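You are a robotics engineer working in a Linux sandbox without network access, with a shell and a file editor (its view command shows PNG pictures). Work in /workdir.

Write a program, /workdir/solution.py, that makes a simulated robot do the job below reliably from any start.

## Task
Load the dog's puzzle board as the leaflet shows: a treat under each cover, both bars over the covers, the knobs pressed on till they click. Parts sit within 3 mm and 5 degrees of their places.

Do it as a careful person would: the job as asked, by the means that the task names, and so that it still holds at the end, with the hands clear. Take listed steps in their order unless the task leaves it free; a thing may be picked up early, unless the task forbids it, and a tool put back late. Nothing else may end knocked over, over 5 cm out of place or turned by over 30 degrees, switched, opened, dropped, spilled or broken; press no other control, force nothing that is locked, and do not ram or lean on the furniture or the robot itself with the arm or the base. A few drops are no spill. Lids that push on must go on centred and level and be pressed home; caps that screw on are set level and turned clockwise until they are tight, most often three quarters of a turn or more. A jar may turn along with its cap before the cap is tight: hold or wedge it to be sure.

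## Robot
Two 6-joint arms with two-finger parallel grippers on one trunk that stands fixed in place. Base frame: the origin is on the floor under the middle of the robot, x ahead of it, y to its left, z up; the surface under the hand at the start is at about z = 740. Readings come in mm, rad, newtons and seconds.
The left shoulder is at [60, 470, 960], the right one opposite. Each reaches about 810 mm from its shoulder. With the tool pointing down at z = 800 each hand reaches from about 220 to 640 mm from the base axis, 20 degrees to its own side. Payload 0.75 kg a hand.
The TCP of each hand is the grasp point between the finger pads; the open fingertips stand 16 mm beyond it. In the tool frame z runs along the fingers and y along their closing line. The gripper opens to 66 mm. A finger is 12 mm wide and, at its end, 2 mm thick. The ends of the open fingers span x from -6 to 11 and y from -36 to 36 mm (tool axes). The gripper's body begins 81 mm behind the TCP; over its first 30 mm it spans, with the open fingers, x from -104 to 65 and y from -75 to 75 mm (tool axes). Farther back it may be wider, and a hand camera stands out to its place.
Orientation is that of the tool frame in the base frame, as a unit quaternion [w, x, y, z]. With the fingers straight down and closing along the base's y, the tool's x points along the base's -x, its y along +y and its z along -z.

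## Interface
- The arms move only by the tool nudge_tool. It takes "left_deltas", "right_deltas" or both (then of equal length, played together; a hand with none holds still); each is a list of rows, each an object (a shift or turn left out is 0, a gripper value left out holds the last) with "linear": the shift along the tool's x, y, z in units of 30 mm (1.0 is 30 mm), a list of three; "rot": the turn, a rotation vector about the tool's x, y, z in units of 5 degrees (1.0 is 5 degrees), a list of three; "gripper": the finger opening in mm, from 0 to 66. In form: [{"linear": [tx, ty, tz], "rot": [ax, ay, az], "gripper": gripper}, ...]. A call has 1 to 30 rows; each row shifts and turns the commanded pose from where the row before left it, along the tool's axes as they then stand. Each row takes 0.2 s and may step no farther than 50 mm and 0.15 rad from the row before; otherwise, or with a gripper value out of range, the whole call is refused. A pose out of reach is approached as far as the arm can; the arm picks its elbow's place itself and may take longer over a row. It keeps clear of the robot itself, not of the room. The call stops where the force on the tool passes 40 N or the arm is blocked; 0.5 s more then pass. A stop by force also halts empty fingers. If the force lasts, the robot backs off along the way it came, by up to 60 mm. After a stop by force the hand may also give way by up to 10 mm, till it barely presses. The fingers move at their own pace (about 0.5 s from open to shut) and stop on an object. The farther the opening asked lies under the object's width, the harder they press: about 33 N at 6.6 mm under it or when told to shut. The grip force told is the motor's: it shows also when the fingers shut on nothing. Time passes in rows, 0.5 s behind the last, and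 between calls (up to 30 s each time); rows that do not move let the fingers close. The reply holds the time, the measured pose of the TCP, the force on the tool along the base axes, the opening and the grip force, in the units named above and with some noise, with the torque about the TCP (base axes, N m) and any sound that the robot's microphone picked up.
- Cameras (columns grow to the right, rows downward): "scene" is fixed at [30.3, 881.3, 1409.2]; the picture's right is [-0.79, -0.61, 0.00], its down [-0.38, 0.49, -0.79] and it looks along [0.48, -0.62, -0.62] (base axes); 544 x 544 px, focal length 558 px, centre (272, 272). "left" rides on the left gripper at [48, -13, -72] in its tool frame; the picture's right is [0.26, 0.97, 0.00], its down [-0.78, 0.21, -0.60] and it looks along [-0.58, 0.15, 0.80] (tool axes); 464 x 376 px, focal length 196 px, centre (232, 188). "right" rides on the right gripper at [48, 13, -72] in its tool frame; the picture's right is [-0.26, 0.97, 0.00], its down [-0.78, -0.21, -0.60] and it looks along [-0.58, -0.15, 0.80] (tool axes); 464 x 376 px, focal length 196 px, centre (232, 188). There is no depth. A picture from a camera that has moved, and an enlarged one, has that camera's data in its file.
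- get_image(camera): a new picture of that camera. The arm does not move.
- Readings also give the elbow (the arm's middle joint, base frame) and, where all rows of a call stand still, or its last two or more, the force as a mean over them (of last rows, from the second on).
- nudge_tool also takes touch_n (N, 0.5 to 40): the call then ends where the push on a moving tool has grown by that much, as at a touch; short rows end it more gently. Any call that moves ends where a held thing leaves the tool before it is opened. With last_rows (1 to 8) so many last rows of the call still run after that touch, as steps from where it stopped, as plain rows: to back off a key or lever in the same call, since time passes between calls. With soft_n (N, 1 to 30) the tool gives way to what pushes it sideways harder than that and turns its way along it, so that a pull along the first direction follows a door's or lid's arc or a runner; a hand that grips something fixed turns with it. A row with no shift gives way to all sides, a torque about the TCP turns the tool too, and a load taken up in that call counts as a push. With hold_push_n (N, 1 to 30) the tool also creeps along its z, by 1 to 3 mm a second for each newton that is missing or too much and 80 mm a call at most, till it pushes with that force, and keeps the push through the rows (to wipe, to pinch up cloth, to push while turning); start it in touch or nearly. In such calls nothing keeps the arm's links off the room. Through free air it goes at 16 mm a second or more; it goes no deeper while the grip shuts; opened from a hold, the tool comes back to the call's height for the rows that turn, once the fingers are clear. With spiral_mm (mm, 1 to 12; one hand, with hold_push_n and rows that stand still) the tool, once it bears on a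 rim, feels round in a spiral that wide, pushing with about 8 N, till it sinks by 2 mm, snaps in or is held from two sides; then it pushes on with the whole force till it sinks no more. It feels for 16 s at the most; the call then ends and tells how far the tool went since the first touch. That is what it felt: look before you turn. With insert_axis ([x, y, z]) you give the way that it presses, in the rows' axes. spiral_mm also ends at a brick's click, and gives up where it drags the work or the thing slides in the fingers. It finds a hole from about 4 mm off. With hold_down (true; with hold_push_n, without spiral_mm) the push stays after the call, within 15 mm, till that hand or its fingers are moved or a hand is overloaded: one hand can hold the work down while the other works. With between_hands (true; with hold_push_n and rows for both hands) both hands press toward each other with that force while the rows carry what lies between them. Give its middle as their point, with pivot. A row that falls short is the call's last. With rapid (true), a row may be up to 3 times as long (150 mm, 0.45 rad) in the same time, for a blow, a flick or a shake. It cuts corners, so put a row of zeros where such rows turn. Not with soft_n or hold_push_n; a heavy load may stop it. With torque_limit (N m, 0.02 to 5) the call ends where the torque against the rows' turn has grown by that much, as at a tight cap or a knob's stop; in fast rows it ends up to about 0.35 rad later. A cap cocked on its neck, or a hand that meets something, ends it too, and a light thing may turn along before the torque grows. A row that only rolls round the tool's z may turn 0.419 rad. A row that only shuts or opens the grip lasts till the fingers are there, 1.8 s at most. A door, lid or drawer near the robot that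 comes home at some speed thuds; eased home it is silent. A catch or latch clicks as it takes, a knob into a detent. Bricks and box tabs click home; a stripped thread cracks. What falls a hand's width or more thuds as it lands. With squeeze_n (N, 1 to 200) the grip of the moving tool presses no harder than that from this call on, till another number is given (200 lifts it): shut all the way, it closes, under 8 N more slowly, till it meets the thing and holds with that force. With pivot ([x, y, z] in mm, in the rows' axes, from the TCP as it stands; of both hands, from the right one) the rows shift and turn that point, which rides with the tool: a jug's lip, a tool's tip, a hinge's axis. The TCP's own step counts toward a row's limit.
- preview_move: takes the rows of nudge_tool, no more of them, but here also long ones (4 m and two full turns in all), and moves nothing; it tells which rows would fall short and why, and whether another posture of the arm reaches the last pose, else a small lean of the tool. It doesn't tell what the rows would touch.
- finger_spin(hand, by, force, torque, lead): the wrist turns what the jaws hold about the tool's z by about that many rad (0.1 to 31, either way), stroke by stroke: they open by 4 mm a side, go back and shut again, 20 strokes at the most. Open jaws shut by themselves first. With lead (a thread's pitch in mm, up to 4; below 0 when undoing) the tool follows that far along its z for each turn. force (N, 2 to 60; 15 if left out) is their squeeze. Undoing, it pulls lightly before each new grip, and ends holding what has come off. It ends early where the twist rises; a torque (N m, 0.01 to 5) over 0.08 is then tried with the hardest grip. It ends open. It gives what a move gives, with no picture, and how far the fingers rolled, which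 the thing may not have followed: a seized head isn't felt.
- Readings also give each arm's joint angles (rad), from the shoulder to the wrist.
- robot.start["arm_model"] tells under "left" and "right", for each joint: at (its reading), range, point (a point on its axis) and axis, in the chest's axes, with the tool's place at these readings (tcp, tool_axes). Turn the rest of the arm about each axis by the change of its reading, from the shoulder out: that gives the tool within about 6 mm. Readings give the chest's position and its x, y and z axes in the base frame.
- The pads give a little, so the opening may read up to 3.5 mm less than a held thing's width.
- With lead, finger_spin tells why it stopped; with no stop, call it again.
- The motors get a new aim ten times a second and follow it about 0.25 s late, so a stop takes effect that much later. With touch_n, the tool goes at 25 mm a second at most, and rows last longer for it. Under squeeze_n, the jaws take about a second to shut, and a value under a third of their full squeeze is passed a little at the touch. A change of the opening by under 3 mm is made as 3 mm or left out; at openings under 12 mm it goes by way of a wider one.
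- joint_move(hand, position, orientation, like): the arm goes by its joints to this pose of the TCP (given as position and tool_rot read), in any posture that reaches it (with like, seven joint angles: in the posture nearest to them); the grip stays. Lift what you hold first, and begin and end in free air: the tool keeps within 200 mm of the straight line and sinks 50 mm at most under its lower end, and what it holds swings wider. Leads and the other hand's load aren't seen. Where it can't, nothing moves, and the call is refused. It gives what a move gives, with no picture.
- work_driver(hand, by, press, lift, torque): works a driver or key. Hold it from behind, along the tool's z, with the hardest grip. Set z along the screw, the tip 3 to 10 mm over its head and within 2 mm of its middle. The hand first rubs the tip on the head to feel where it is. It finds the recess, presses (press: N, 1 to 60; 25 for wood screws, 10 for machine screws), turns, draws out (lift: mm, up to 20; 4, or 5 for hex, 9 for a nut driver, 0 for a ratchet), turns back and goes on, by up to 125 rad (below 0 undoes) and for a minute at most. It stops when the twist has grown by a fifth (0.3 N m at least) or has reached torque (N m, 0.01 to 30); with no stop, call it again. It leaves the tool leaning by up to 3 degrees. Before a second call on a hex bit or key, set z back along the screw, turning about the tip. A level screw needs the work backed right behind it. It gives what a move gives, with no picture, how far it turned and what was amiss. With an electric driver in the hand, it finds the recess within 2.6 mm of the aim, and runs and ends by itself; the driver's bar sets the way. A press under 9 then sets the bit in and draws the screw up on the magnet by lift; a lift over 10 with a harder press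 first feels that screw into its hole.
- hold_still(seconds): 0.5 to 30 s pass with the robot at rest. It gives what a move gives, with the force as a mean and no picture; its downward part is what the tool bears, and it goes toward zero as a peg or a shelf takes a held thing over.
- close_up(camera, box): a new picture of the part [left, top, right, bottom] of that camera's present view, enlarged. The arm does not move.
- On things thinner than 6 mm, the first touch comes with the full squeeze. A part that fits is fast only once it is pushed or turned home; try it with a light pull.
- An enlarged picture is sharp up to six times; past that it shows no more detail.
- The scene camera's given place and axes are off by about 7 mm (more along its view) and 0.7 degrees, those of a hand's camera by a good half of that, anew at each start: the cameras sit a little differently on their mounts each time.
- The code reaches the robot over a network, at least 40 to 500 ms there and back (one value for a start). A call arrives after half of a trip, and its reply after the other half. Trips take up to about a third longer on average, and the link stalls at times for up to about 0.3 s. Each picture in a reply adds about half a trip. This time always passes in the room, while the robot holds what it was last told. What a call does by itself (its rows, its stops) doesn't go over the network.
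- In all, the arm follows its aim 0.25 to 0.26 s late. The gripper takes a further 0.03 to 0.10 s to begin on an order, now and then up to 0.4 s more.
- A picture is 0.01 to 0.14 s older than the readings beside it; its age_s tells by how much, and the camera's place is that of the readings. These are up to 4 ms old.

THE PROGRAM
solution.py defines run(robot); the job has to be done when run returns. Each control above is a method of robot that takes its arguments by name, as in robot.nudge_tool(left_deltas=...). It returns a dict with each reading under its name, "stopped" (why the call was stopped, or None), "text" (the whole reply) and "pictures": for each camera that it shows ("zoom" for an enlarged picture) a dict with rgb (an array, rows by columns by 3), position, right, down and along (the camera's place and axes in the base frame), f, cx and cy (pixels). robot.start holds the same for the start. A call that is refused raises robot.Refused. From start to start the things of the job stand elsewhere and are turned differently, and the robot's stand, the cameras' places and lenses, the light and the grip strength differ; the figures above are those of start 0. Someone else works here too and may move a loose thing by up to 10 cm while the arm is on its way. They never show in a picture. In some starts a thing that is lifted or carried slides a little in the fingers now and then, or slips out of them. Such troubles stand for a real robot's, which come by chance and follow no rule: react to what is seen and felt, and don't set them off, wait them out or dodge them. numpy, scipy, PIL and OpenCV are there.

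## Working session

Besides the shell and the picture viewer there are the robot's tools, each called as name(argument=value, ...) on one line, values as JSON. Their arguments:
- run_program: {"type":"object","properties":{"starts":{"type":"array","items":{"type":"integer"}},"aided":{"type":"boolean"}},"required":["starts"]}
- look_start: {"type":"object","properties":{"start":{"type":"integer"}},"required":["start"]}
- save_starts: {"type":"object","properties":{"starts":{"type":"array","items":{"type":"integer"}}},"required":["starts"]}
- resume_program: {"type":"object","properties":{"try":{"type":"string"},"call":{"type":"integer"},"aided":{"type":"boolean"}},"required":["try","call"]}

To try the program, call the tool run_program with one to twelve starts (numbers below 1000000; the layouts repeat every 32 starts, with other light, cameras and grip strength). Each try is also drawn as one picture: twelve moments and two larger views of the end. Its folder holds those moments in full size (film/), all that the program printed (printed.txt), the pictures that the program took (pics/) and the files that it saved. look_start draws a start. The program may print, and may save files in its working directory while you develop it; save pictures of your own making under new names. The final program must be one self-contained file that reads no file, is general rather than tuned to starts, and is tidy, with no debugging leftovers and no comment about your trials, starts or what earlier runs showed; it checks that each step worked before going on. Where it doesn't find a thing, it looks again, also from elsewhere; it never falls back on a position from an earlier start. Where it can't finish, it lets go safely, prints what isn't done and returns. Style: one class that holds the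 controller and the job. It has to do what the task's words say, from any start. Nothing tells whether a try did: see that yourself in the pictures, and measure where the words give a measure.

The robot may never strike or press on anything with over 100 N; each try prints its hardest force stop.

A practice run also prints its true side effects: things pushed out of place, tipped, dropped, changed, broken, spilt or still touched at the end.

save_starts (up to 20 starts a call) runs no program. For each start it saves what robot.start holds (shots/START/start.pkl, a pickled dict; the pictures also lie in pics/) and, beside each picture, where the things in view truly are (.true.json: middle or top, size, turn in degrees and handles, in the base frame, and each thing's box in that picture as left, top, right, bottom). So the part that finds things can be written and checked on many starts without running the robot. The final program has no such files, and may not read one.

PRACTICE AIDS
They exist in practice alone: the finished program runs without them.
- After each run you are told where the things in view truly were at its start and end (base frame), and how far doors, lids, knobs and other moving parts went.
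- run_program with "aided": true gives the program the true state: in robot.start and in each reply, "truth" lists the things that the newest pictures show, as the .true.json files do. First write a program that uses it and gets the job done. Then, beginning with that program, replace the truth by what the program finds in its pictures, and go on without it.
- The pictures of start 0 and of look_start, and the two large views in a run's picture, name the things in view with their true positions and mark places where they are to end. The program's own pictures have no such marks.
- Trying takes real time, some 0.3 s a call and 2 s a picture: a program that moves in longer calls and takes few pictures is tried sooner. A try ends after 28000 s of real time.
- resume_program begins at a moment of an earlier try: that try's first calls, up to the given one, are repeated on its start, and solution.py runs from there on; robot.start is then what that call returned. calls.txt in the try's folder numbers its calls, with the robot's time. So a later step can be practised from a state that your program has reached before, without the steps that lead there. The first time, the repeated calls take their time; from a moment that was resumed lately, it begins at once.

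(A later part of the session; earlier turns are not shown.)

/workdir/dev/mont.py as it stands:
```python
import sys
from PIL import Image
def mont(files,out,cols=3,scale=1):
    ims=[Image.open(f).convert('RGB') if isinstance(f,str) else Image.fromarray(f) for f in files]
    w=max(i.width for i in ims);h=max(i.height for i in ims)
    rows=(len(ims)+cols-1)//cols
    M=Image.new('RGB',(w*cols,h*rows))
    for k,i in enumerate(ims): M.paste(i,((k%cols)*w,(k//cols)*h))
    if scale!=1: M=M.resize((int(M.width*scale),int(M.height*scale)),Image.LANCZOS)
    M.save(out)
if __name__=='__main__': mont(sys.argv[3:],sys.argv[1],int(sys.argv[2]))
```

```bash
cd /workdir && cp -r src old/src_022 && ls dev && cat dev/base.py dev/tail_job.py build.sh && cat dev/v1.py dev/k1.py
```

```text
b1.py
barlib.py
base.py
calib2.py
calib3.py
calib_board.py
colstat.py
cr.py
edit.py
g1.py
g2.py
g3.py
h1.py
h2.py
h3.py
h4.py
j1.py
j2.py
j3.py
j4.py
j5.py
k1.py
k2.py
k3.py
k4.py
kin.py
lib0.py
lib1.py
lint.py
mont.py
p1.py
p2.py
p3.py
p4.py
replay.py
resume.py
s1.py
s2.py
show.py
state.py
t1.py
t10.py
t11.py
t12.py
t2.py
t3.py
t4.py
t5.py
t6.py
t7.py
t8.py
t9.py
tail_creep.py
tail_job.py
tail_knob.py
tail_ramp.py
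tail_spiral.py
tail_survey.py
tr.py
util.py
v1.py
vis.py
w1.py
z1.py
z2.py
z3.py
z4.py
z5.py


import pickle, time, traceback
LOG=open('log.txt','w')
def log(*a): print(*a,file=LOG,flush=True)
_track=track
def dg(t): return np.r_[t[:3],t[3:]/DEGREE]
class Spy:
    def __enter__(s):
        global track
        s.fits=[]; s.old=track
        def spy(*a,**k):
            f=s.old(*a,**k); f.guess,f.kind,f.screens=a[2],a[1],a[5] if len(a)>5 else (); s.fits.append(f); return f
        track=spy; return s.fits
    def __exit__(s,*a):
        global track
        track=s.old
class Eye:
    def __init__(s,robot): s.robot=robot; s.truth=None
    def __getattr__(s,k): return getattr(s.robot,k)
    def get_image(s,**k):
        r=s.robot.get_image(**k); s.truth=r.get('truth'); return r
class Dev(PuzzleLoader):
    views=[]; n=0; marks=[]
    def index(self,thing): return [p is thing for p in [self.board]+self.parts].index(True)
    def call(self,control,**k):
        self.n+=1; r=super().call(control,**k)
        extra=[l for l in r['text'].split('\n') if l.strip() and not l.startswith(('left_','right_','chest','t:','stops so far','stopped in','truth')) and 'joints allow a turn' not in l]
        if r['stopped'] or extra: log(f'   [{self.n}] TEXT',(r['stopped'] or '').split(';')[0],'|',' | '.join(extra)[:300])
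        return r
    def look(self,arm):
        self.n+=1; v=super().look(arm); v.n=self.n
        self.views.append(dict(n=self.n,hand=arm.hand,q=v.q,gap=v.gap,focal=v.focal,centre=v.centre,lens=v.lens,t=self.reply['t'],fits=[],truth=self.robot.truth,
            things=[(p.name,p.pose,p.seat) for p in [self.board]+self.parts])); return v
    def calibrate(self,sightings):
        ok=super().calibrate(sightings)
        log('calib',ok,len(sightings),self.table,np.array([norm(s.weight@to_twist(s.camera@inv(self.tool(s.view.arm,s.view.q)@s.view.arm.mount@s.view.lens)@self.board.pose)) for s in sightings]))
        return ok
    def survey(self):
        r=super().survey()
        for p in [self.board]+self.parts: log(p.name,None if p.pose is None else (p.pose[:3,3],round(heading(p.pose)/DEGREE,1)))
        return r
    def note(self,thing,f):
        self.views[-1]['fits'].append((self.index(thing),f.guess,f.pose,None,[(p.name,p.pose) for p in f.screens]))
    def refit(self,views,thing,*more,**kw):
        with Spy() as fits: ok=super().refit(views,thing,*more,**kw)
        f=max(fits,key=lambda f:f.score); self.note(thing,f)
        log(f'   [{views[-1].n}] refit {thing.name} {ok} score {f.score:.2f} share {f.share:.2f} n{len(fits)} moved',dg(to_twist(inv(f.guess)@f.pose)),f'z {f.pose[2,3]-self.table:.1f}')
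        if kw.get('looks'): log('   RESULT',thing.name,dg(to_twist(inv(f.guess)@f.pose)),f'{f.score:.2f}')
        return ok
    def gauge(self,arm,view,**k):
        u=arm.hold
        with Spy() as fits: super().gauge(arm,view,**k)
        slid=np.allclose(self.tool(arm)@arm.hold,fits[1].pose)
        off=lambda f: dg(to_twist(shift(*-PAD)@inv(self.tool(arm))@f.pose@inv(u)@shift(*PAD)))
        self.note(arm.held,fits[slid])
        log(f'   [{view.n}] gauge','SLID' if slid else '',arm.held.name,*[f'{f.score:.2f} {off(f)}' for f in fits[:2]])
    def trim(self,arm,goal,point,pace=4.):
        e=lambda: np.r_[carry(goal,point)-carry(self.tool(arm),point),to_twist(goal@inv(self.tool(arm)))[3:]/DEGREE]
        a=e(); super().trim(arm,goal,point,pace)
        log(f'      [{self.n}] trim',a,'->',e(),'F',arm.force.round())
    def glide(self,arm,goals,pace=25.):
        super().glide(arm,goals,pace)
        log(f'      [{self.n}] glide {arm.hand} to',goals[-1][:3,3],'miss',goals[-1][:3,3]-self.tool(arm)[:3,3],'q',arm.q)
    def push(self,arm,force,*a,**k):
        b=self.tool(arm); super().push(arm,force,*a,**k); log(f'   [{self.n}] PUSH {force} moved',self.tool(arm)[:3,3]-b[:3,3],'clicked',self.pressed and self.pressed.clicked)
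    def grip(self,arm,gap,squeeze=200):
        b=self.tool(arm); super().grip(arm,gap,squeeze); log(f'      [{self.n}] grip {gap} -> {arm.gap}',self.reply[arm.hand+'_finger_force'],'moved',self.tool(arm)[:3,3]-b[:3,3])
    def approach(self,arm,thing,grasp,gap,above):
        log(f'[{self.n}] APPROACH {thing.name} {arm.hand} at',thing.pose[:3,3],f'{heading(thing.pose)/DEGREE:.0f} tilt {tilt(thing.pose)/DEGREE:.0f} lean {180-tilt(grasp)/DEGREE:.0f} gap {gap} t {self.reply["t"]}')
        super().approach(arm,thing,grasp,gap,above); log('   arrived',dg(to_twist(inv(thing.pose@grasp)@self.tool(arm))))
    def fit(self,arm,seat):
        log(f'[{self.n}] FIT {arm.held.name} {arm.hand}',seat[:3,3],f'lean {180-tilt(arm.hold)/DEGREE:.0f}')
        super().fit(arm,seat)
    def let_go(self,arm):
        p=arm.held
        if p.seat is not None: log('   letgo',p.name,dg(to_twist(inv(self.board.pose@p.seat)@self.tool(arm)@arm.hold)))
        super().let_go(arm)
    def set_down(self,arm): log(f'[{self.n}] SETDOWN',arm.held.name); super().set_down(arm)
    def search(self,part):
        log(f'[{self.n}] SEARCH',part.name,part.last,part.looks); before=[p.pose is None for p in self.parts]
        super().search(part)
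        for p,b in zip(self.parts,before):
            if b!=(p.pose is None): log('   FOUND' if b else '   FORGOT',p.name,b and (p.pose[:3,3],round(heading(p.pose)/DEGREE),round(tilt(p.pose)/DEGREE)))
    def notice_treats(self,view):
        with Spy() as fits: r=super().notice_treats(view)
        for f in fits:
            if f.score>.7: log(f'   [{view.n}] WELL',(inv(self.board.pose)@f.guess)[:2,3],f'score {f.score:.2f} share {f.share:.2f}',dg(to_twist(inv(f.guess)@f.pose)))
        return r
    def choose_drag(self,thing):
        p=super().choose_drag(thing); log('DRAG',thing.name,thing.pose[:3,3],round(heading(thing.pose)/DEGREE),round(float(self.remoteness(thing,*flat(thing.pose)))),p and (p.path[0][:2,3],p.path[-1][:2,3]-p.path[0][:2,3],p.end[:2,3],round(heading(p.end)/DEGREE))); return p
    def persist(self,turns,step,*arguments):
        def wrapped(*a):
            self.marks.append((self.n,pickle.dumps(self.state())))
            try: return step(*a)
            except RuntimeError as e: log(f'[{self.n}] SETBACK',e); raise
        return super().persist(turns,wrapped,*arguments)
    def state(self):
        P=[self.board]+self.parts
        return dict(arms=[{**vars(a),'held':a.held and self.index(a.held)} for a in self.arms],table=self.table,bare=np.packbits(self.bare),things=[{k:v for k,v in vars(p).items() if k!='kind'} for p in P])
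    def restore(self,S):
        P=[self.board]+self.parts
        for p,t in zip(P,S['things']): vars(p).update(t)
        for a,o in zip(self.arms,S['arms']): vars(a).update(o); a.held=a.held and P[a.held]
        self.table=S['table']; self.bare=np.unpackbits(S['bare'])[:self.bare.size].reshape(self.bare.shape)>0
        self.book_covers()

def begin(robot,cls=None):
    np.set_printoptions(precision=1,suppress=True,linewidth=250,floatmode='fixed')
    if RESUME:
        import base64,zlib
        n,S,model=pickle.loads(zlib.decompress(base64.b64decode(RESUME)))
        robot.start.setdefault('arm_model',model)
    d=(cls or Dev)(Eye(robot))
    if RESUME:
        d.n=n; d.restore(pickle.loads(S)); d.survey=lambda:True
        if any(p.grasps for p in d.parts): d.draw_board=lambda:True
    return d
def end(d): pickle.dump(dict(views=d.views,marks=d.marks,state=d.state()),open('log.pkl','wb'))
def run(robot):
    d=begin(robot); t=time.process_time()
    try: d.work()
    except Exception as e: print('ERR',traceback.format_exc()[-900:]); log('ERR',e)
    print('cpu',round(time.process_time()-t),'t',d.reply['t'],'fitted',sum(p.seat is not None for p in d.parts))
    end(d)
#!/bin/bash
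cat src/*.py dev/state.py dev/base.py dev/tail_${1:-job}.py > solution.py && python3 -c "import ast;ast.parse(open('solution.py').read())" && wc -l solution.py
# final state by truth: every part's offset from its seat in the board frame (last sighting)
exec(open('dev/replay.py').read())
np.set_printoptions(precision=1,floatmode='fixed')
for run in sys.argv[1:]:
    d,L=restore(run); out={}
    for o in L['views'][::-1]:
        T=o['truth'] or []; B=[t for t in T if 'board' in t['name']]
        if not B: continue
        P=shift(*B[0]['centre'][:2],740)@turn(2,B[0]['yaw']*DEGREE)
        for t in T:
            if 'treat' in t['name'] and 'tray' not in t['name']:
                c=carry(inv(P),t['centre']); k=norm(np.array(WELLS)-c[:2],axis=1).argmin()
                if norm(c[:2]-WELLS[k])<12 and c[2]<25: out.setdefault(k,(c-[*WELLS[k],16.5],t['tilt']))
    print(run,len(out),*[f'{v[0]}{v[1]}' for v in out.values()])
exec(open('dev/replay.py').read())
import re
np.set_printoptions(precision=1,floatmode='fixed')
for run in sys.argv[2:]:
    d,L=restore(run); P=[d.board]+d.parts; txt=open(f'runs/{run}/log.txt').read()
    for n,o in d.V.items():
        f={('b' if x[0]==0 else 'p'):x for x in o['fits']}
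        if len(f)<2 or not o['truth'] or o['gap']>36: continue
        name=P[f['p'][0]].name
        if not re.search(sys.argv[1],name) or f'[{n}] gauge' not in txt: continue
        T=o['truth']; T=T['things'] if isinstance(T,dict) else T
        B=[t for t in T if 'board' in t['name']]; C=[t for t in T if name in t['name']]
        if not B or not C: continue
        K=P[f['p'][0]].kind
        est=carry(f['p'][2],[0,0,K.height/2])-carry(f['b'][2],[0,0,35])
        c=min(C,key=lambda t:norm(np.subtract(t['centre'],B[0]['centre'])-est)); tr=np.subtract(c['centre'],B[0]['centre'])
        v=getview(d,n); tool=d.tool(v.arm,v.q); x=unit(tool[:3,0]*[1,1,0]); y=np.cross(UP,x)
        h=(inv(f['b'][2])@f['p'][2])[2,3]-K.seats[0][2,3]
        per=360/K.symmetry if K is not BAR else 180
        dy=((heading(f['p'][2])-heading(f['b'][2]))/DEGREE-(c['yaw']-B[0]['yaw'])+per/2)%per-per/2
        if h<K.entry+30: print(run[4:],n,f'{name:15} h {h:4.0f} true-est(x,y,z)',np.array([x,y,UP])@(tr-est),f'yaw {dy:5.1f} tilt est {tilt(f["p"][2])/DEGREE:.0f} true',c['tilt'])
```

View /workdir/start0/pics/000_scene.png

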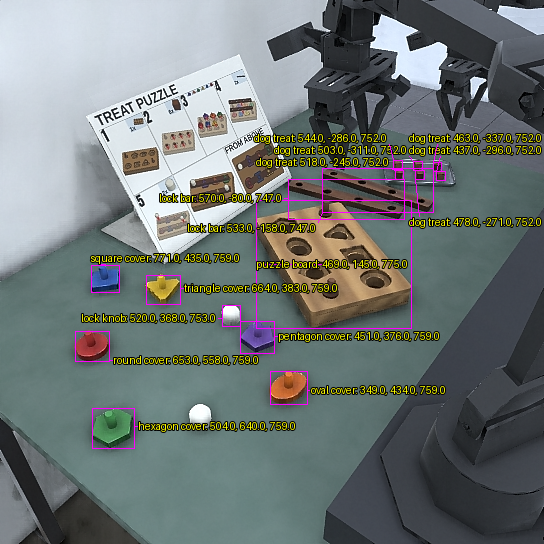

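```bash
cd /workdir && ls runs | tail -30 && cat dev/replay.py dev/show.py && python3 dev/v1.py 022_start34 022_start36 022_start3 022_start5 022_start6 022_start9; ls runs/022_start3
```

```text
008_start5
009_start5
010_start1
010_start8
011_start8
012_start10
012_start7
013_start10
014_start10
014_start4
015_start10
015_start4
016_start14
016_start3
016_start5
016_start7
017_start7
018_start7
019_start3
020_start3
021_start0
021_start1
021_start2
021_start4
022_start3
022_start34
022_start36
022_start5
022_start6
022_start9
import sys,pickle,glob,json; sys.path.insert(0,'dev'); sys.path.insert(0,'.')
from mont import mont
from PIL import Image
exec(compile(''.join(open(f).read() for f in sorted(glob.glob('src/*.py'))),'core','exec'))
np.set_printoptions(precision=2,suppress=True,linewidth=200)
class Fake:
    Refused=ValueError
    def __init__(s): s.start=pickle.load(open('shots/0/start.pkl','rb'))
def rundir(run): return glob.glob(f'runs/{run}*')[0] if not run.startswith('runs') else run
def restore(run):
    run=f'runs/{run}'; L=pickle.load(open(f'{run}/log.pkl','rb')); d=PuzzleLoader(Fake()); S=L['state']; d.run=run
    P=[d.board]+d.parts
    for p,t in zip(P,S['things']): vars(p).update(t)
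    for a,o in zip(d.arms,S['arms']): vars(a).update(o); a.held=None
    d.table=S['table']; d.bare=np.unpackbits(S['bare'])[:d.bare.size].reshape(d.bare.shape)>0
    d.V={o['n']:o for o in L['views']}
    files=sorted((f for f in glob.glob(f'{run}/pics/*.png') if '/000_' not in f),key=lambda f:int(f.split('/')[-1].split('_')[0]))
    for o,f in zip(L['views'][::-1],files[::-1]): o['file']=f
    return d,L
def getview(d,n):
    o=d.V[n]; rgb=np.array(Image.open(o['file']).convert('RGB'))
    v=Record(**o,raw=rgb,rgb=cv2.GaussianBlur(np.float32(rgb),(0,0),.7),arm=d.arms[o['hand']=='right']); d.orient(v)
    for p,t in zip([d.board]+d.parts,o['things']): p.pose,p.seat=t[1],t[2]
    d.board.kind=board_kind([p.kind for p in d.parts if p.seat is not None])
    return v
KINDS={'treat':TREAT,'bar':BAR,'knob':KNOB,**COVERS}
def scr(d,lst): return [Record(pose=p,kind=d.board.kind if n=='board' else KINDS[n]) for n,p in lst]
def overlay(v,kind=None,pose=None,screens=(),scale=1,im=None):
    if im is None:
        im=v.raw.copy(); im[cv2.morphologyEx(v.open,cv2.MORPH_GRADIENT,np.ones((2,2)))>0]=(255,255,0)
        im=cv2.resize(im,None,fx=scale,fy=scale,interpolation=cv2.INTER_CUBIC)
    if kind is not None:
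        E=edges(v,kind,pose,1.5,screens)
        for e,u in zip(E,(pixels(v,carry(pose,E[:,:3]))+.5)*scale-.5):
            cv2.circle(im,(int(u[0]*16),int(u[1]*16)),14,(0,255,255) if e[8] and abs(e[6])<.5+.8*e[7] else (255,0,255),-1,cv2.LINE_AA,4)
    return im
def fitpic(d,n,scale=2,crop=None):
    v=getview(d,n); im=overlay(v,scale=scale); P=[d.board]+d.parts
    for k,g,p,sp,sc in v.fits: im=overlay(v,P[k].kind,p,scr(d,sc),scale,im)
    if crop:
        k,g,p,sp,sc=next((f for f in v.fits if f[0]),v.fits[0]); c=np.int32(pixels(v,carry(p,[0,0,8]))*scale); h=crop*scale//2
        c=np.clip(c,h,np.array(im.shape[1::-1])-h); im=im[c[1]-h:c[1]+h,c[0]-h:c[0]+h].copy()
    cv2.putText(im,str(n),(4,16),0,.55,(255,255,255),2); return im
exec(open('dev/replay.py').read())
# usage: show.py run scale crop cols n...
d,L=restore(sys.argv[1]); sc,crop,cols=map(int,sys.argv[2:5])
mont([fitpic(d,int(n),sc,crop) for n in sys.argv[5:]],'tmp/a.png',cols)
022_start34 6 [-0.6  3.3  0.5]0 [0.6 0.9 0.5]0 [-0.5  4.6  0.5]0 [-1.5 -1.3  0.5]0 [0.3 2.1 0.5]0 [0.3 1.4 0.5]0
022_start36 6 [ 3.4 -0.8  0.5]0 [ 3.6 -0.8  0.5]0 [ 1.3 -1.0  0.5]0 [ 1.6 -1.1  0.5]0 [0.4 0.7 0.5]0 [ 0.5 -1.4  0.5]0
022_start3 6 [-0.5 -0.3  0.5]0 [1.1 0.1 0.5]0 [-0.0 -1.0  0.5]0 [0.2 0.5 0.5]0 [0.3 2.0 0.5]0 [0.5 0.3 0.5]0
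022_start5 6 [ 0.2 -0.1  0.5]0 [-0.1  0.2  0.5]0 [-1.0  0.7  0.5]0 [-2.6  0.2  0.5]0 [-0.3  1.1  0.5]0 [-4.4  0.2  0.5]0
022_start6 6 [-1.0  2.4  0.5]0 [0.5 0.5 0.5]0 [-1.5  2.2  0.5]0 [-0.7  4.2  0.5]0 [0.6 0.3 0.5]0 [-1.0  1.9  0.5]0
022_start9 6 [ 0.2 -1.5  0.5]0 [0.2 0.8 0.5]0 [ 2.2 -0.8  0.5]0 [ 2.8 -0.9  0.5]0 [-0.2  0.8  0.5]0 [-0.2 -0.5  0.5]0
calls.txt
film
film.png
log.pkl
log.txt
pics
printed.txt
solution.py
```

```bash
cd /workdir && awk '/APPROACH treat/{p=1} /APPROACH .*cover/{p=0} p' runs/022_start34/log.txt | cut -c1-190 | head -230
```

```text
[95] APPROACH treat right at [ 559.4 -346.4  744.5] 1 tilt 0 lean 0 gap 39 t 284.0
      [96] glide left to [341.0 541.7 960.0] miss [-1.5 -0.7  1.1] q [ 0.3 -0.2  2.1  0.0  1.2 -0.0]
      [97] glide right to [ 561.9 -346.4  834.0] miss [-0.5  0.3 -1.6] q [0.2 0.7 1.3 0.0 1.2 0.2]
      [98] grip 39 -> 39.5 0.0 moved [-0.2 -0.1 -0.5]
   [99] refit treat True score 1.00 share 1.35 n1 moved [-0.7  0.8  0.7  0.1  0.2  0.2] z 4.1
      [100] glide right to [ 561.3 -345.6  789.6] miss [ 0.6  0.6 -0.8] q [0.2 0.8 1.3 0.0 1.1 0.2]
   [101] refit treat True score 1.00 share 1.35 n1 moved [-0.5  0.1  1.0  0.1  0.1  0.3] z 5.1
      [102] trim [ 0.3  0.8 -2.5  0.1  0.4  0.3] -> [ 1.7  0.7  2.3  0.2  0.1 -0.1] F [-1.0 -0.0  2.0]
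      [103] trim [ 1.7  0.7 -6.6  0.2  0.1 -0.1] -> [-1.0 -1.8 -1.4 -0.4  0.8 -0.1] F [0.0 0.0 1.0]
      [104] trim [-1.0 -1.8 -7.9 -0.4  0.8 -0.1] -> [ 0.2 -0.1 -0.1  0.1  0.4  0.0] F [1.0 0.0 1.0]
   arrived [ 0.3  0.1 -0.1  0.1 -0.4  0.0]
      [105] grip 0 -> 16.0 5.0 moved [-0.1 -0.6 -0.6]
      [106] glide right to [ 560.6 -346.1  821.6] miss [ 0.3 -0.1 -1.6] q [0.2 0.7 1.3 0.0 1.1 0.2]
   [107] gauge  treat 0.85 [ 0.1  0.0  0.1 -0.1  0.5  0.1] 0.86 [-1.0  0.1  1.9  0.1  5.0 -0.9]
[107] FIT treat right [-106.0  -46.0    8.0] lean 1
      [108] glide right to [256.4 -38.8 836.7] miss [0.1 0.1 0.4] q [ 1.1  0.6  1.5  0.0  1.0 -0.4]
   [109] gauge  treat 0.94 [ 0.1  0.0  0.0 -0.1  0.2 -0.4] 0.94 [-1.6  0.1  2.3  0.1  5.8 -1.1]
   [109] refit board True score 0.88 share 0.76 n2 moved [-0.2 -0.1 -0.8 -0.0  0.0 -0.1] z -0.8
      [110] glide right to [256.2 -38.8 810.9] miss [ 0.4  0.7 -0.5] q [ 1.1  0.6  1.6  0.0  1.0 -0.4]
   [111] gauge  treat 0.70 [-0.0  0.0 -0.0 -0.1 -0.0  0.6] 0.64 [ 0.9  0.2  0.2  0.0 -6.2  1.1]
   [111] refit board True score 0.87 share 0.60 n2 moved [ 0.0 -0.1 -0.1 -0.0 -0.0  0.0] z -0.8
      [112] trim [ 0.9  0.4 -5.6 -0.3  0.0  0.3] -> [-0.2  1.4  0.4  0.0  0.2 -0.5] F [-0.0 -0.0  1.0]
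      [113] trim [-0.2  1.4 -5.2  0.0  0.2 -0.5] -> [-0.2  0.0  0.3 -0.2  0.3  0.5] F [-0.0 -0.0  0.0]
      [114] trim [ -0.2   0.0 -10.3  -0.2   0.3   0.5] -> [ 1.4  0.4  0.2  0.1 -0.1 -0.1] F [-1.0 -1.0  1.0]
      [115] trim [  1.4   0.4 -10.2   0.1  -0.1  -0.1] -> [-0.9 -0.2  0.2 -0.0  0.4 -0.1] F [0.0 1.0 0.0]
   letgo treat [ 0.3 -0.9  4.8 -0.4 -0.0  0.1]
      [117] grip 21.5 -> 20.2 0.0 moved [ 0.1 -0.2 -0.1]
      [118] glide right to [257.1 -39.1 833.3] miss [ 0.3  1.0 -1.5] q [ 1.1  0.5  1.5  0.0  1.0 -0.4]
   [119] refit board True score 0.90 share 0.81 n1 moved [ 0.3 -0.2 -0.5 -0.0  0.0 -0.1] z -0.5
   [119] WELL [-106.0  -46.0] score 1.00 share 1.00 [-0.7  2.1  0.5 -0.1 -0.1 -1.0]
[119] APPROACH treat right at [ 554.2 -393.9  744.3] -18 tilt 0 lean 0 gap 39 t 331.4
      [120] glide right to [ 556.6 -394.6  833.8] miss [ 1.8  1.7 -0.4] q [0.1 0.6 1.4 0.0 1.1 0.4]
      [121] grip 39 -> 39.0 0.1 moved [-0.4 -0.0 -0.6]
   [122] refit treat True score 1.00 share 1.35 n1 moved [-0.7  0.0  0.8  0.3  0.1  0.9] z 4.0
      [123] glide right to [ 556.0 -394.5  789.6] miss [ 2.1 -0.0  1.1] q [0.1 0.7 1.4 0.0 1.0 0.4]
   [124] refit treat True score 0.98 share 1.32 n1 moved [-0.6  0.4  1.1  0.0  0.1 -0.0] z 5.1
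      [125] trim [ 1.7  0.8 -8.1  0.3  0.3 -0.1] -> [ 2.5 -0.7  1.2  0.0 -0.0 -0.0] F [-2.0 -0.0  2.0]
      [126] trim [ 2.5 -0.7 -6.9  0.0 -0.0 -0.0] -> [ 0.6  0.4  0.8  0.4  0.5 -0.2] F [-2.0  0.0  2.0]
   arrived [ 0.6 -0.5  0.8  0.2 -0.6 -0.2]
      [127] grip 0 -> 16.0 5.8 moved [ 0.6 -0.6 -0.8]
      [128] glide right to [ 555.5 -395.0  820.6] miss [ 1.2  0.8 -1.5] q [0.1 0.7 1.4 0.0 1.1 0.4]
   [129] gauge  treat 1.00 [ 0.1  0.0  0.0 -0.0  0.3 -0.4] 1.00 [-0.8  0.1  1.3  0.1  5.3 -1.0]
[129] FIT treat right [-30.0 -46.0   8.0] lean 1
      [130] glide right to [332.5 -41.3 835.0] miss [1.6 1.1 0.3] q [ 1.0  0.7  1.4  0.0  1.1 -0.6]
   [131] gauge  treat 0.73 [ 0.1  0.0  0.1 -0.2  0.3  1.2] 0.83 [-1.2  0.1  2.9  0.0  7.0 -0.6]
   [131] refit board True score 0.97 share 0.87 n1 moved [-0.1  0.4 -0.8  0.0 -0.0  0.1] z -0.8
      [132] glide right to [332.4 -41.0 809.7] miss [-0.4  1.6  0.4] q [ 1.0  0.7  1.4  0.0  1.1 -0.6]
   [133] gauge  treat 0.63 [ 0.1  0.0  0.1 -0.2  0.2  1.5] 0.63 [-0.8  0.1  1.6 -0.2  7.1  0.8]
   [133] refit board True score 0.89 share 0.68 n2 moved [ 0.2 -0.0 -0.1 -0.1  0.0 -0.1] z -0.9
      [134] trim [  0.4   1.6 -10.2  -0.1   0.0  -0.1] -> [ 0.0  1.6  0.8 -0.1 -0.1  0.2] F [1.0 0.0 2.0]
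      [135] trim [ 0.0  1.6  0.0 -0.1 -0.1  0.2] -> [ 0.5  2.0  1.6  0.1 -0.2  0.1] F [-3.0 -3.0  1.0]
      [136] trim [ 0.5  2.0  0.0  0.1 -0.2  0.1] -> [ 0.5 -0.9 -0.1 -0.6 -0.2  0.1] F [ 0.0 -2.0  2.0]
      [137] trim [ 0.5 -0.9 -9.4 -0.6 -0.2  0.1] -> [-0.5  0.4 -0.1 -0.2 -0.0 -0.4] F [-1.0 -2.0  1.0]
      [138] trim [-0.5  0.4 -9.4 -0.2 -0.0 -0.4] -> [-0.2 -0.1 -0.2 -0.3 -0.2  0.2] F [-2.0 -1.0  2.0]
   letgo treat [ 0.1 -0.2  5.2  0.2 -0.3 -0.2]
      [140] grip 21.5 -> 19.8 0.1 moved [ 0.2 -0.1  0.3]
      [141] glide right to [333.4 -41.3 833.0] miss [ 0.3  0.1 -1.5] q [ 1.0  0.7  1.3  0.0  1.1 -0.5]
   [142] refit board True score 0.94 share 0.93 n1 moved [-0.2 -0.4 -1.0  0.0  0.0  0.0] z -1.0
   [142] WELL [-30.0 -46.0] score 1.00 share 1.00 [-0.2  0.7  0.2 -0.0 -0.0 -1.2]
[142] APPROACH treat right at [ 600.8 -399.5  744.3] 10 tilt 0 lean 5 gap 39 t 374.1
      [143] glide right to [ 602.3 -399.2  834.4] miss [-0.2  1.8  0.2] q [ 0.1  0.8  1.2  0.0  1.1 -0.1]
      [144] grip 39 -> 39.0 0.0 moved [-0.5 -1.4 -0.9]
   [145] refit treat True score 1.00 share 1.35 n1 moved [0.7 0.6 0.6 0.1 0.1 0.1] z 3.9
      [146] glide right to [ 603.0 -398.5  790.0] miss [0.2 0.3 1.1] q [ 0.1  0.8  1.2  0.0  1.0 -0.1]
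   [147] refit treat True score 1.00 share 1.35 n1 moved [-0.6  0.1  0.9 -0.0  0.1 -0.4] z 4.8
      [148] trim [-0.4  0.5 -8.1  0.2  0.0 -0.7] -> [ 3.0 -1.4  2.0 -0.3 -0.9  0.2] F [-3.0 -0.0  2.0]
      [149] trim [ 3.0 -1.4 -6.1 -0.3 -0.9  0.2] -> [-1.8  1.2 -1.7  0.5  0.4  0.0] F [ 1.0 -1.0  1.0]
      [150] trim [-1.8  1.2 -1.7  0.5  0.4  0.0] -> [ 2.2 -1.4  1.5 -0.2 -0.7 -0.3] F [-4.0 -0.0  2.0]
   arrived [ 1.9  1.6  1.4 -0.4  0.7 -0.2]
      [151] grip 0 -> 16.2 4.2 moved [-1.5 -0.5 -1.2]
      [152] glide right to [ 598.9 -397.8  819.7] miss [-0.3 -1.1 -0.7] q [ 0.1  0.8  1.2  0.0  1.1 -0.1]
   [153] gauge SLID treat 0.00 [ 0.1 -0.0  0.0  0.0  0.2 -0.1] 0.83 [  6.8   0.1 -13.0  -0.2   6.4  -2.1]
[153] SETDOWN treat
      [154] glide right to [ 388.0 -186.7  768.5] miss [ 0.1  0.3 -0.3] q [ 0.8  0.5  1.9 -0.2  0.6  1.1]
      [155] trim [ 0.1  0.3 -8.7  0.1 -0.0  0.0] -> [-1.3  1.0 -3.1  0.0  0.2  0.0] F [-1.0 -0.0  7.0]
      [156] trim [-1.3  1.0 -5.9  0.0  0.2  0.0] -> [-1.4  0.2 -1.2 -0.5  0.0 -0.0] F [-1.0 -2.0 15.0]
      [157] trim [-1.4  0.2 -7.1 -0.5  0.0 -0.0] -> [-1.5  0.1 -7.0 -0.7 -0.1 -0.2] F [-6.0 -6.0 26.0]
      [159] grip 21.5 -> 21.2 0.1 moved [ 0.4 -0.6  0.2]
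      [160] glide right to [ 389.8 -187.6  813.8] miss [-0.2  0.5  0.1] q [ 0.8  0.4  1.8 -0.2  0.8  1.0]
[160] SEARCH treat [ 383.4 -186.0  746.2] 0
      [161] glide right to [ 382.0 -165.9  922.9] miss [0.5 0.9 0.0] q [0.7 0.4 1.5 0.0 1.4 1.0]
      [162] grip 66 -> 66.0 0.1 moved [ 0.4 -0.2 -0.1]
      [164] glide right to [ 378.1 -177.8  923.9] miss [-0.3 -0.1 -0.7] q [0.7 0.4 1.5 0.0 1.3 0.2]
      [166] glide right to [ 392.7 -192.6  923.8] miss [-3.4 -0.1 -4.8] q [ 0.7  0.4  1.5  0.0  1.3 -1.3]
   FOUND treat (array([ 390.2, -187.7,  743.5]), -8, 0)
[167] APPROACH treat right at [ 605.5 -352.3  744.3] 6 tilt 0 lean 5 gap 39 t 426.1
      [169] glide right to [ 607.1 -352.1  834.4] miss [0.8 2.6 3.6] q [0.2 0.8 1.1 0.0 1.2 0.1]
      [170] grip 39 -> 39.0 0.0 moved [-0.4  0.0 -0.5]
   [171] refit treat True score 1.00 share 1.35 n1 moved [ 1.0  1.0  0.9  0.0  0.1 -7.8] z 4.1
      [172] glide right to [ 608.1 -351.2  790.3] miss [ 2.6 -0.5  5.1] q [ 0.2  0.9  1.1 -0.0  1.1  0.2]
   [173] refit treat True score 0.98 share 1.32 n1 moved [-0.5 -0.0  1.1  0.1  0.0 -0.8] z 5.2
      [174] trim [ 2.0  0.2  3.2  0.3 -0.6 -0.9] -> [ 2.0 -0.7  2.2  0.2 -0.5 -0.1] F [ 1.0  1.0 -2.0]
      [175] trim [ 2.0 -0.7 -6.6  0.2 -0.5 -0.1] -> [-1.8 -0.2 -3.5  0.3  0.5 -0.1] F [-2.0 -1.0  1.0]
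      [176] trim [ -1.8  -0.2 -10.1   0.3   0.5  -0.1] -> [-1.6 -0.3 -1.3  0.3  0.3  0.3] F [ 2.0 -0.0  1.0]
      [177] trim [-1.6 -0.3 -1.3  0.3  0.3  0.3] -> [ 3.9 -0.0  2.4  0.5 -1.2 -0.1] F [-5.0 -2.0  0.0]
   arrived [ 3.8 -0.0  2.1  0.5  1.1 -0.1]
      [178] grip 0 -> 16.0 6.7 moved [ 0.3  0.4 -0.3]
      [179] glide right to [ 604.2 -350.8  820.2] miss [ 0.5 -1.2 -0.1] q [ 0.2  0.8  1.1 -0.0  1.2  0.2]
   [180] gauge  treat 0.86 [ 0.0 -0.0 -0.0  0.0  0.0 -1.0] 0.93 [ 0.6  0.1 -1.7 -0.0  1.5 -1.6]
[180] FIT treat right [ 46.0 -46.0   8.0] lean 4
      [181] glide right to [408.2 -48.7 833.9] miss [1.8 0.5 2.0] q [ 0.9  0.8  1.1  0.1  1.2 -0.7]
   [182] gauge  treat 0.96 [-0.1  0.0 -0.0  0.0 -0.2 -1.2] 0.96 [ 0.2  0.1 -0.9 -0.0  1.1 -1.1]
   [182] refit board True score 0.87 share 0.64 n2 moved [-0.1  0.2 -0.4  0.0  0.0  0.0] z -0.4
      [183] glide right to [408.1 -48.5 809.5] miss [0.2 2.1 2.3] q [ 0.9  0.8  1.2  0.1  1.1 -0.7]
   [184] gauge  treat 0.57 [-0.1  0.0 -0.0  0.0 -0.2 -1.7] 0.70 [ 0.5  0.1 -1.8  0.0  2.5 -1.7]
   [184] refit board True score 0.89 share 0.54 n1 moved [-0.2  0.2 -0.3 -0.0  0.0  0.0] z -0.7
      [185] trim [ 0.9  2.3 -8.8  0.2 -0.4  0.0] -> [-0.8  1.1  0.6 -0.1 -0.2  0.1] F [1.0 0.0 0.0]
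      [186] trim [-0.8  1.1  0.0 -0.1 -0.2  0.1] -> [-0.4  1.1  0.4 -0.0 -0.2  0.1] F [-0.0 -1.0  1.0]
      [187] trim [-0.4  1.1  0.0 -0.0 -0.2  0.1] -> [ 1.4 -0.3  1.1 -0.4 -0.7  0.0] F [-1.0 -1.0  1.0]
      [188] trim [ 1.4 -0.3  0.0 -0.4 -0.7  0.0] -> [ 0.8  0.3  0.9 -0.2 -0.5 -0.1] F [-3.0 -4.0  0.0]
      [189] trim [ 0.8  0.3  2.9 -0.2 -0.5 -0.1] -> [ 0.6  2.7  2.2  0.4 -0.5  0.1] F [ 1.0  1.0 -2.0]
      [190] trim [ 0.6  2.7  0.0  0.4 -0.5  0.1] -> [-1.3 -2.0 -2.4 -0.9 -0.1  0.1] F [ 3.0  3.0 -2.0]
      [191] trim [-1.3 -2.0  0.0 -0.9 -0.1  0.1] -> [-1.2 -1.2 -0.9 -0.6  0.0 -0.2] F [ 4.0  3.0 -2.0]
      [192] trim [-1.2 -1.2  0.0 -0.6  0.0 -0.2] -> [ 0.4  0.3 -0.3 -0.3 -0.4  0.0] F [ 2.0  4.0 -2.0]
      [193] trim [ 0.4  0.3 -7.5 -0.3 -0.4  0.0] -> [-0.5 -0.6 -0.5 -0.4 -0.2 -0.2] F [-1.0 -1.0  2.0]
      [194] trim [-0.5 -0.6 -7.7 -0.4 -0.2 -0.2] -> [-0.8 -0.4 -0.8 -0.3 -0.2  0.3] F [1.0 2.0 2.0]
      [195] trim [-0.8 -0.4 -8.6 -0.3 -0.2  0.3] -> [ 0.5 -0.4 -3.9 -0.3 -0.5 -0.2] F [-2.0 -3.0  6.0]
      [196] trim [ 0.5 -0.4 -3.9 -0.3 -0.5 -0.2] -> [-0.9 -1.9 -0.7 -0.6 -0.2  0.2] F [-0.0  0.0  7.0]
      [197] trim [-0.9 -1.9  0.0 -0.6 -0.2  0.2] -> [-0.3 -1.3  0.2 -0.4 -0.4  0.2] F [2.0 2.0 3.0]
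      [198] trim [-0.3 -1.3  0.0 -0.4 -0.4  0.2] -> [ 0.2 -0.2 -0.1  0.1 -0.4 -0.3] F [4.0 6.0 5.0]
   letgo treat [0.2 0.2 5.7 0.4 0.1 0.3]
      [200] grip 21.5 -> 19.5 0.1 moved [-0.1  0.6  0.8]
      [201] glide right to [408.0 -47.4 833.7] miss [ 1.5  1.3 -0.6] q [ 0.9  0.8  1.1  0.1  1.2 -0.7]
   [202] refit board True score 0.88 share 0.75 n1 moved [-0.8 -2.1 -0.3  0.1  0.1 -0.7] z -0.3
   [202] WELL [ 46.0 -46.0] score 0.95 share 0.95 [-0.5  4.4  0.5 -0.1 -0.1  1.0]
[202] APPROACH treat right at [ 649.4 -405.1  744.1] 6 tilt 0 lean 10 gap 39 t 498.6
      [203] glide right to [ 650.0 -405.0  834.7] miss [-0.1  2.3  1.6] q [ 0.1  0.9  1.0  0.0  1.1 -0.0]
      [204] grip 39 -> 38.8 0.1 moved [-2.5 -0.6 -5.8]
   [205] refit treat True score 1.00 share 1.35 n1 moved [-0.2  1.0  0.9  0.2  0.1 -1.1] z 3.9
      [206] glide right to [ 649.7 -404.1  790.6] miss [ 0.2 -1.2  1.4] q [0.1 0.9 1.0 0.0 1.1 0.0]
   [207] refit treat True score 1.00 share 1.35 n1 moved [-0.5  0.3  0.9  0.0  0.0 -0.7] z 4.9
      [208] trim [-0.3 -0.9 -8.0  0.3 -0.3 -0.7] -> [ 0.9 -1.1  0.5  0.3 -0.6 -0.6] F [1.0 0.0 1.0]
      [209] trim [ 0.9 -1.1 -7.4  0.3 -0.6 -0.6] -> [ 1.7 -0.3  2.1  0.4 -0.9  0.2] F [-5.0  0.0  1.0]
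   arrived [1.9 0.4 1.9 0.3 0.9 0.1]
      [210] grip 0 -> 16.0 6.8 moved [ 0.6 -0.6 -0.9]
      [211] glide right to [ 648.3 -404.2  820.1] miss [-0.9 -1.3 -1.5] q [0.1 0.9 0.9 0.0 1.2 0.0]
   [212] gauge  treat 1.00 [ 0.0 -0.0 -0.0  0.0  0.1 -0.8] 1.00 [ 0.9  0.1 -1.8 -0.0  1.3 -0.9]
[212] FIT treat right [-46.0  46.0   8.0] lean 9
      [213] glide right to [319.1  46.9 834.9] miss [ 4.0 -0.0  2.0] q [ 1.1  0.8  1.1  0.1  1.1 -0.5]
   [214] gauge  treat 0.94 [-0.0 -0.0 -0.0  0.0 -0.0 -0.7] 0.84 [ 0.4  0.0 -1.2  0.0  2.5 -0.1]
   [214] refit board True score 0.87 share 0.66 n2 moved [-0.3 -0.3 -0.8 -0.0 -0.0  0.1] z -0.8
      [215] glide right to [318.6  46.6 809.3] miss [-1.2  2.4  1.5] q [ 1.1  0.9  1.1  0.1  1.1 -0.5]
   [216] gauge  treat 0.56 [-0.1 -0.0 -0.1  0.0 -0.1 -0.0] 0.53 [-0.5  0.1 -0.5 -0.0  4.2 -0.1]
   [216] refit board True score 0.87 share 0.43 n2 moved [ 0.6 -0.1 -0.1  0.0 -0.0  0.2] z -0.9
      [217] trim [-0.2  2.3 -9.4  0.4 -0.4 -0.0] -> [-0.7  0.5 -0.0 -0.2 -0.3  0.4] F [0.0 1.0 2.0]
      [218] trim [ -0.7   0.5 -10.5  -0.2  -0.3   0.4] -> [ 1.5  2.1  1.9  0.3 -0.8 -0.1] F [-0.0 -1.0  1.0]
      [219] trim [ 1.5  2.1 -8.7  0.3 -0.8 -0.1] -> [-0.4 -0.8 -1.1 -0.3 -0.4 -0.2] F [-1.0 -2.0  1.0]
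   letgo treat [ 0.9 -0.3  6.1  0.4 -0.3  0.2]
      [221] grip 21.5 -> 18.5 0.1 moved [-0.1 -0.0  0.4]
      [222] glide right to [319.4  47.0 833.6] miss [-0.0  0.6 -2.3] q [ 1.1  0.8  1.0  0.1  1.1 -0.5]
   [223] refit board True score 0.88 share 0.73 n2 moved [-0.9 -0.9 -0.6 -0.0 -0.0  0.1] z -0.6
   [223] WELL [-46.0  46.0] score 1.00 share 1.00 [-0.4  1.7  0.8 -0.1 -0.0 -0.4]
[223] APPROACH treat right at [ 653.3 -357.6  743.9] -9 tilt 0 lean 15 gap 39 t 539.7
      [224] glide right to [ 652.8 -357.5  834.9] miss [-1.9  0.6 -1.0] q [ 0.2  0.9  1.0 -0.1  1.1  0.4]
      [225] grip 39 -> 38.8 0.2 moved [-0.6 -0.5 -1.6]
   [226] refit treat True score 0.99 share 1.34 n1 moved [1.1 1.4 1.0 0.3 0.1 0.0] z 3.8
      [227] glide right to [ 654.2 -356.4  790.8] miss [-0.1 -2.4 -0.3] q [ 0.2  0.9  1.0 -0.1  1.0  0.4]
   [228] refit treat True score 0.99 share 1.34 n1 moved [-1.1 -0.1  1.0 -0.0 -0.1 -2.1] z 4.8
      [229] trim [-0.4 -2.4 -7.6 -0.1 -0.2 -1.7] -> [ 0.0 -0.9 -1.8  0.1 -0.3 -0.5] F [1.0 1.0 1.0]
      [230] trim [ 0.0 -0.9 -9.4  0.1 -0.3 -0.5] -> [ 0.2  0.3  0.5  0.3 -0.3 -0.1] F [0.0 1.0 2.0]
   arrived [ 0.2 -0.3  0.5  0.4  0.3 -0.2]
      [231] grip 0 -> 16.0 6.4 moved [-2.0 -1.0 -3.2]
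      [232] glide right to [ 651.0 -357.6  819.6] miss [-1.4 -2.1 -2.7] q [ 0.2  0.9  1.0 -0.1  1.1  0.4]
   [233] gauge  treat 1.00 [ 0.0 -0.0 -0.0  0.0 -0.0 -0.9] 0.97 [ 1.0  0.1 -1.9 -0.1 -2.5 -1.2]
[233] FIT treat right [30.0 46.0  8.0] lean 14
      [234] glide right to [393.9  40.4 834.1] miss [ 1.5 -0.5  0.6] q [ 0.9  0.9  0.9  0.2  1.2 -0.6]
   [235] gauge  treat 0.86 [-0.0 -0.0 -0.0  0.0 -0.0 -0.2] 0.86 [ 0.6  0.0 -1.9 -0.0  5.4  0.4]
   [235] refit board True score 0.90 share 0.73 n1 moved [-0.1  0.2 -0.2  0.0  0.1  0.1] z -0.2
      [236] glide right to [393.8  40.6 809.5] miss [0.2 0.5 0.5] q [ 0.9  1.0  0.9  0.2  1.1 -0.6]
   [237] gauge  treat 0.97 [-0.1 -0.0 -0.1  0.0 -0.2 -0.6] 0.96 [ 0.7  0.1 -1.9 -0.0  1.0 -0.5]
   [237] refit board True score 0.91 share 0.57 n1 moved [ 0.3 -0.3 -0.2 -0.1  0.1  0.0] z -0.4
      [238] trim [  0.8   0.6 -10.5   0.1  -0.1   0.1] -> [-0.1  0.8  0.4  0.2 -0.1  0.1] F [1.0 1.0 1.0]
      [239] trim [ -0.1   0.8 -10.3   0.2  -0.1   0.1] -> [-0.1  0.9  1.4  0.3 -0.2  0.0] F [-1.0 -1.0  2.0]
      [240] trim [-0.1  0.9 -8.9  0.3 -0.2  0.0] -> [-0.3 -0.1 -3.0  0.1 -0.1  0.1] F [-1.0 -1.0  3.0]
      [241] trim [-0.3 -0.1 -3.0  0.1 -0.1  0.1] -> [-0.4 -1.1 -2.1 -0.2 -0.1  0.1] F [-1.0 -1.0  6.0]
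      [242] trim [-0.4 -1.1 -2.1 -0.2 -0.1  0.1] -> [-0.4 -1.2 -1.8 -0.2 -0.0 -0.3] F [-1.0 -0.0  4.0]
      [243] trim [-0.4 -1.2 -1.8 -0.2 -0.0 -0.3] -> [-0.4 -1.2 -1.7 -0.2  0.0 -0.2] F [ 4.0  7.0 10.0]
      [244] trim [-0.4 -1.2  0.0 -0.2  0.0 -0.2] -> [-0.4 -1.1 -0.1 -0.1 -0.0 -0.1] F [4.0 8.0 6.0]
   letgo treat [ 1.1 -0.3  6.9  0.0 -0.1  0.1]
      [246] grip 21.5 -> 19.5 0.1 moved [0.4 1.0 0.5]
      [247] glide right to [394.6  41.9 835.6] miss [-0.5 -0.1 -2.3] q [ 0.9  0.9  0.8  0.2  1.2 -0.6]
   [248] refit board True score 0.92 share 0.79 n1 moved [-0.5 -0.2 -0.5 -0.0  0.1 -0.1] z -0.5
   [248] WELL [30.0 46.0] score 0.98 share 0.98 [-0.0  2.2  0.8 -0.1 -0.1 -1.5]
[248] APPROACH treat right at [ 390.2 -187.7  743.5] -8 tilt 0 lean 25 gap 39 t 586.2
      [249] glide right to [ 387.8 -187.3  834.7] miss [-0.8 -0.2 -3.1] q [ 0.9  0.4  2.0 -0.6  0.7  1.5]
      [250] grip 39 -> 39.0 0.0 moved [-0.3 -0.5 -1.2]
   [251] refit treat True score 0.96 share 1.31 n1 moved [-0.4  0.8  0.2 -0.1  0.1 -0.1] z 2.6
      [252] glide right to [ 387.5 -186.4  789.9] miss [-0.0 -1.0 -1.2] q [ 0.9  0.5  2.0 -0.7  0.6  1.6]
   [253] refit treat True score 0.97 share 1.35 n1 moved [-0.8  0.0  0.0 -0.1  0.0 -1.1] z 2.6
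      [254] trim [-0.9 -0.5 -4.6 -0.4  0.0 -0.9] -> [ 1.2  0.3  1.1 -0.2 -0.3 -0.2] F [ 0.0 -1.0  1.0]
      [255] trim [ 1.2  0.3 -7.2 -0.2 -0.3 -0.2] -> [-0.7 -0.1 -0.4 -0.5  0.3  0.1] F [0.0 2.0 2.0]
      [256] trim [-0.7 -0.1 -7.6 -0.5  0.3  0.1] -> [ 0.7 -1.0 -0.6 -0.7 -0.2 -0.4] F [0.0 1.0 2.0]
   arrived [ 0.5  0.7 -0.9 -0.8  0.3 -0.1]
      [257] grip 0 -> 16.0 5.7 moved [-0.6 -1.0 -1.3]
      [258] glide right to [ 385.5 -186.3  820.7] miss [-0.6 -0.5 -1.5] q [ 0.9  0.4  2.0 -0.6  0.7  1.5]
   [259] gauge SLID treat 0.41 [0.2 0.0 0.1 0.0 0.6 0.2] 0.78 [-0.7 -0.1  5.8  0.1 -0.6 -0.4]
[259] FIT treat right [106.0  46.0   8.0] lean 24
      [260] glide right to [469.3  32.9 842.5] miss [-0.1  1.7  4.5] q [ 0.8  1.0  0.7  0.3  1.1 -0.8]
   [261] gauge  treat 0.98 [-0.0  0.0 -0.0  0.0 -0.2  0.5] 0.96 [ 0.4  0.1 -1.3 -0.1 -0.1  0.4]
   [261] refit board True score 0.95 share 0.65 n1 moved [ 0.0  0.3 -0.0 -0.1  0.0 -0.0] z -0.0
      [262] glide right to [469.3  33.2 818.0] miss [1.1 0.3 3.2] q [ 0.8  1.1  0.7  0.3  1.1 -0.8]
   [263] gauge  treat 0.86 [-0.1  0.0 -0.0  0.0 -0.4  0.3] 0.84 [ 0.1  0.1 -2.1 -0.1  1.5  0.2]
   [263] refit board True score 0.94 share 0.53 n1 moved [-0.3  0.0 -0.1 -0.1  0.0 -0.1] z -0.1
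      [264] trim [ 1.7  0.2 -7.8  0.2 -0.2 -0.3] -> [ 0.4  0.9 -0.1  0.6  0.0  0.2] F [-1.0 -0.0  2.0]
      [265] trim [  0.4   0.9 -10.6   0.6   0.0   0.2] -> [-0.5 -0.4 -1.5  0.3  0.2  0.2] F [ 1.0 -1.0  1.0]
      [266] trim [-0.5 -0.4 -6.0  0.3  0.2  0.2] -> [ 0.6 -0.1  2.4  0.4  0.2 -0.3] F [-1.0 -2.0  1.0]
      [267] trim [ 0.6 -0.1 -3.6  0.4  0.2 -0.3] -> [ 0.6  0.9  0.3  0.7 -0.0  0.2] F [-6.0 -5.0  3.0]
   letgo treat [-1.0  0.5  4.7 -0.0  0.7 -0.2]
      [269] grip 21.5 -> 21.8 0.0 moved [1.4 0.2 1.2]
      [270] glide right to [469.8  32.7 841.8] miss [ 0.2  0.2 -1.8] q [ 0.8  1.0  0.6  0.3  1.2 -0.8]
   [271] refit board True score 0.97 share 0.73 n1 moved [ 0.1 -0.5 -0.1 -0.1 -0.0 -0.0] z -0.1
   [271] WELL [106.0  46.0] score 0.81 share 0.81 [-1.8 -0.5 -0.1 -0.2 -0.1 -2.5]
```

```bash
cd /workdir && python3 dev/k1.py treat 022_start34 022_start36 022_start5 022_start6
```

```text
start34 111 treat           h   37 true-est(x,y,z) [-0.7 -0.5 -1.8] yaw  -0.9 tilt est 0 true 1
start34 133 treat           h   36 true-est(x,y,z) [-0.6  0.1 -2.7] yaw  -1.4 tilt est 0 true 1
start34 184 treat           h   35 true-est(x,y,z) [-0.9  0.6 -1.3] yaw   2.7 tilt est 0 true 1
start34 216 treat           h   35 true-est(x,y,z) [-0.3  0.7 -0.9] yaw   1.1 tilt est 0 true 0
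start34 237 treat           h   37 true-est(x,y,z) [-0.7  0.1 -1.0] yaw   1.5 tilt est 0 true 0
start34 263 treat           h   34 true-est(x,y,z) [ 0.4 -1.2  1.8] yaw  -0.0 tilt est 0 true 1
start36 94 treat           h   37 true-est(x,y,z) [ 0.1 -0.5 -0.6] yaw  -1.1 tilt est 0 true 1
start36 124 treat           h   36 true-est(x,y,z) [-1.1 -0.4 -1.8] yaw   1.1 tilt est 0 true 0
start36 147 treat           h   39 true-est(x,y,z) [-1.3 -0.2 -2.2] yaw   0.4 tilt est 0 true 0
start36 176 treat           h   36 true-est(x,y,z) [-0.4 -0.4 -1.8] yaw   0.2 tilt est 0 true 0
start36 228 treat           h   34 true-est(x,y,z) [-4.9 -1.2 -3.7] yaw   0.3 tilt est 0 true 0
start36 282 treat           h   34 true-est(x,y,z) [-2.9  0.1 -3.4] yaw  -1.7 tilt est 1 true 0
start5 119 treat           h   34 true-est(x,y,z) [-0.5  0.2 -1.6] yaw  -0.3 tilt est 1 true 0
start5 145 treat           h   38 true-est(x,y,z) [-0.5  1.0 -2.7] yaw   0.4 tilt est 0 true 0
start5 168 treat           h   37 true-est(x,y,z) [ 0.5  0.7 -1.5] yaw   1.4 tilt est 0 true 1
start5 193 treat           h   38 true-est(x,y,z) [-1.1 -0.1 -2.1] yaw  -0.4 tilt est 0 true 1
start5 221 treat           h   36 true-est(x,y,z) [-0.3  0.5 -2.2] yaw   1.5 tilt est 0 true 1
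start5 246 treat           h   36 true-est(x,y,z) [-3.6  2.2 -2.3] yaw  -0.3 tilt est 0 true 4
start6 121 treat           h   35 true-est(x,y,z) [-1.7  0.2 -0.9] yaw  -0.6 tilt est 0 true 0
start6 145 treat           h   37 true-est(x,y,z) [-1.7  0.7 -1.7] yaw   0.0 tilt est 0 true 1
start6 170 treat           h   36 true-est(x,y,z) [-3.7  0.0 -2.2] yaw  -0.2 tilt est 0 true 3
start6 194 treat           h   35 true-est(x,y,z) [-1.8  0.2 -1.5] yaw  -0.8 tilt est 1 true 2
start6 219 treat           h   36 true-est(x,y,z) [-2.3  0.1 -1.4] yaw   1.3 tilt est 0 true 0
start6 272 treat           h   36 true-est(x,y,z) [-0.3 -0.9 -2.1] yaw   1.3 tilt est 0 true 1
```

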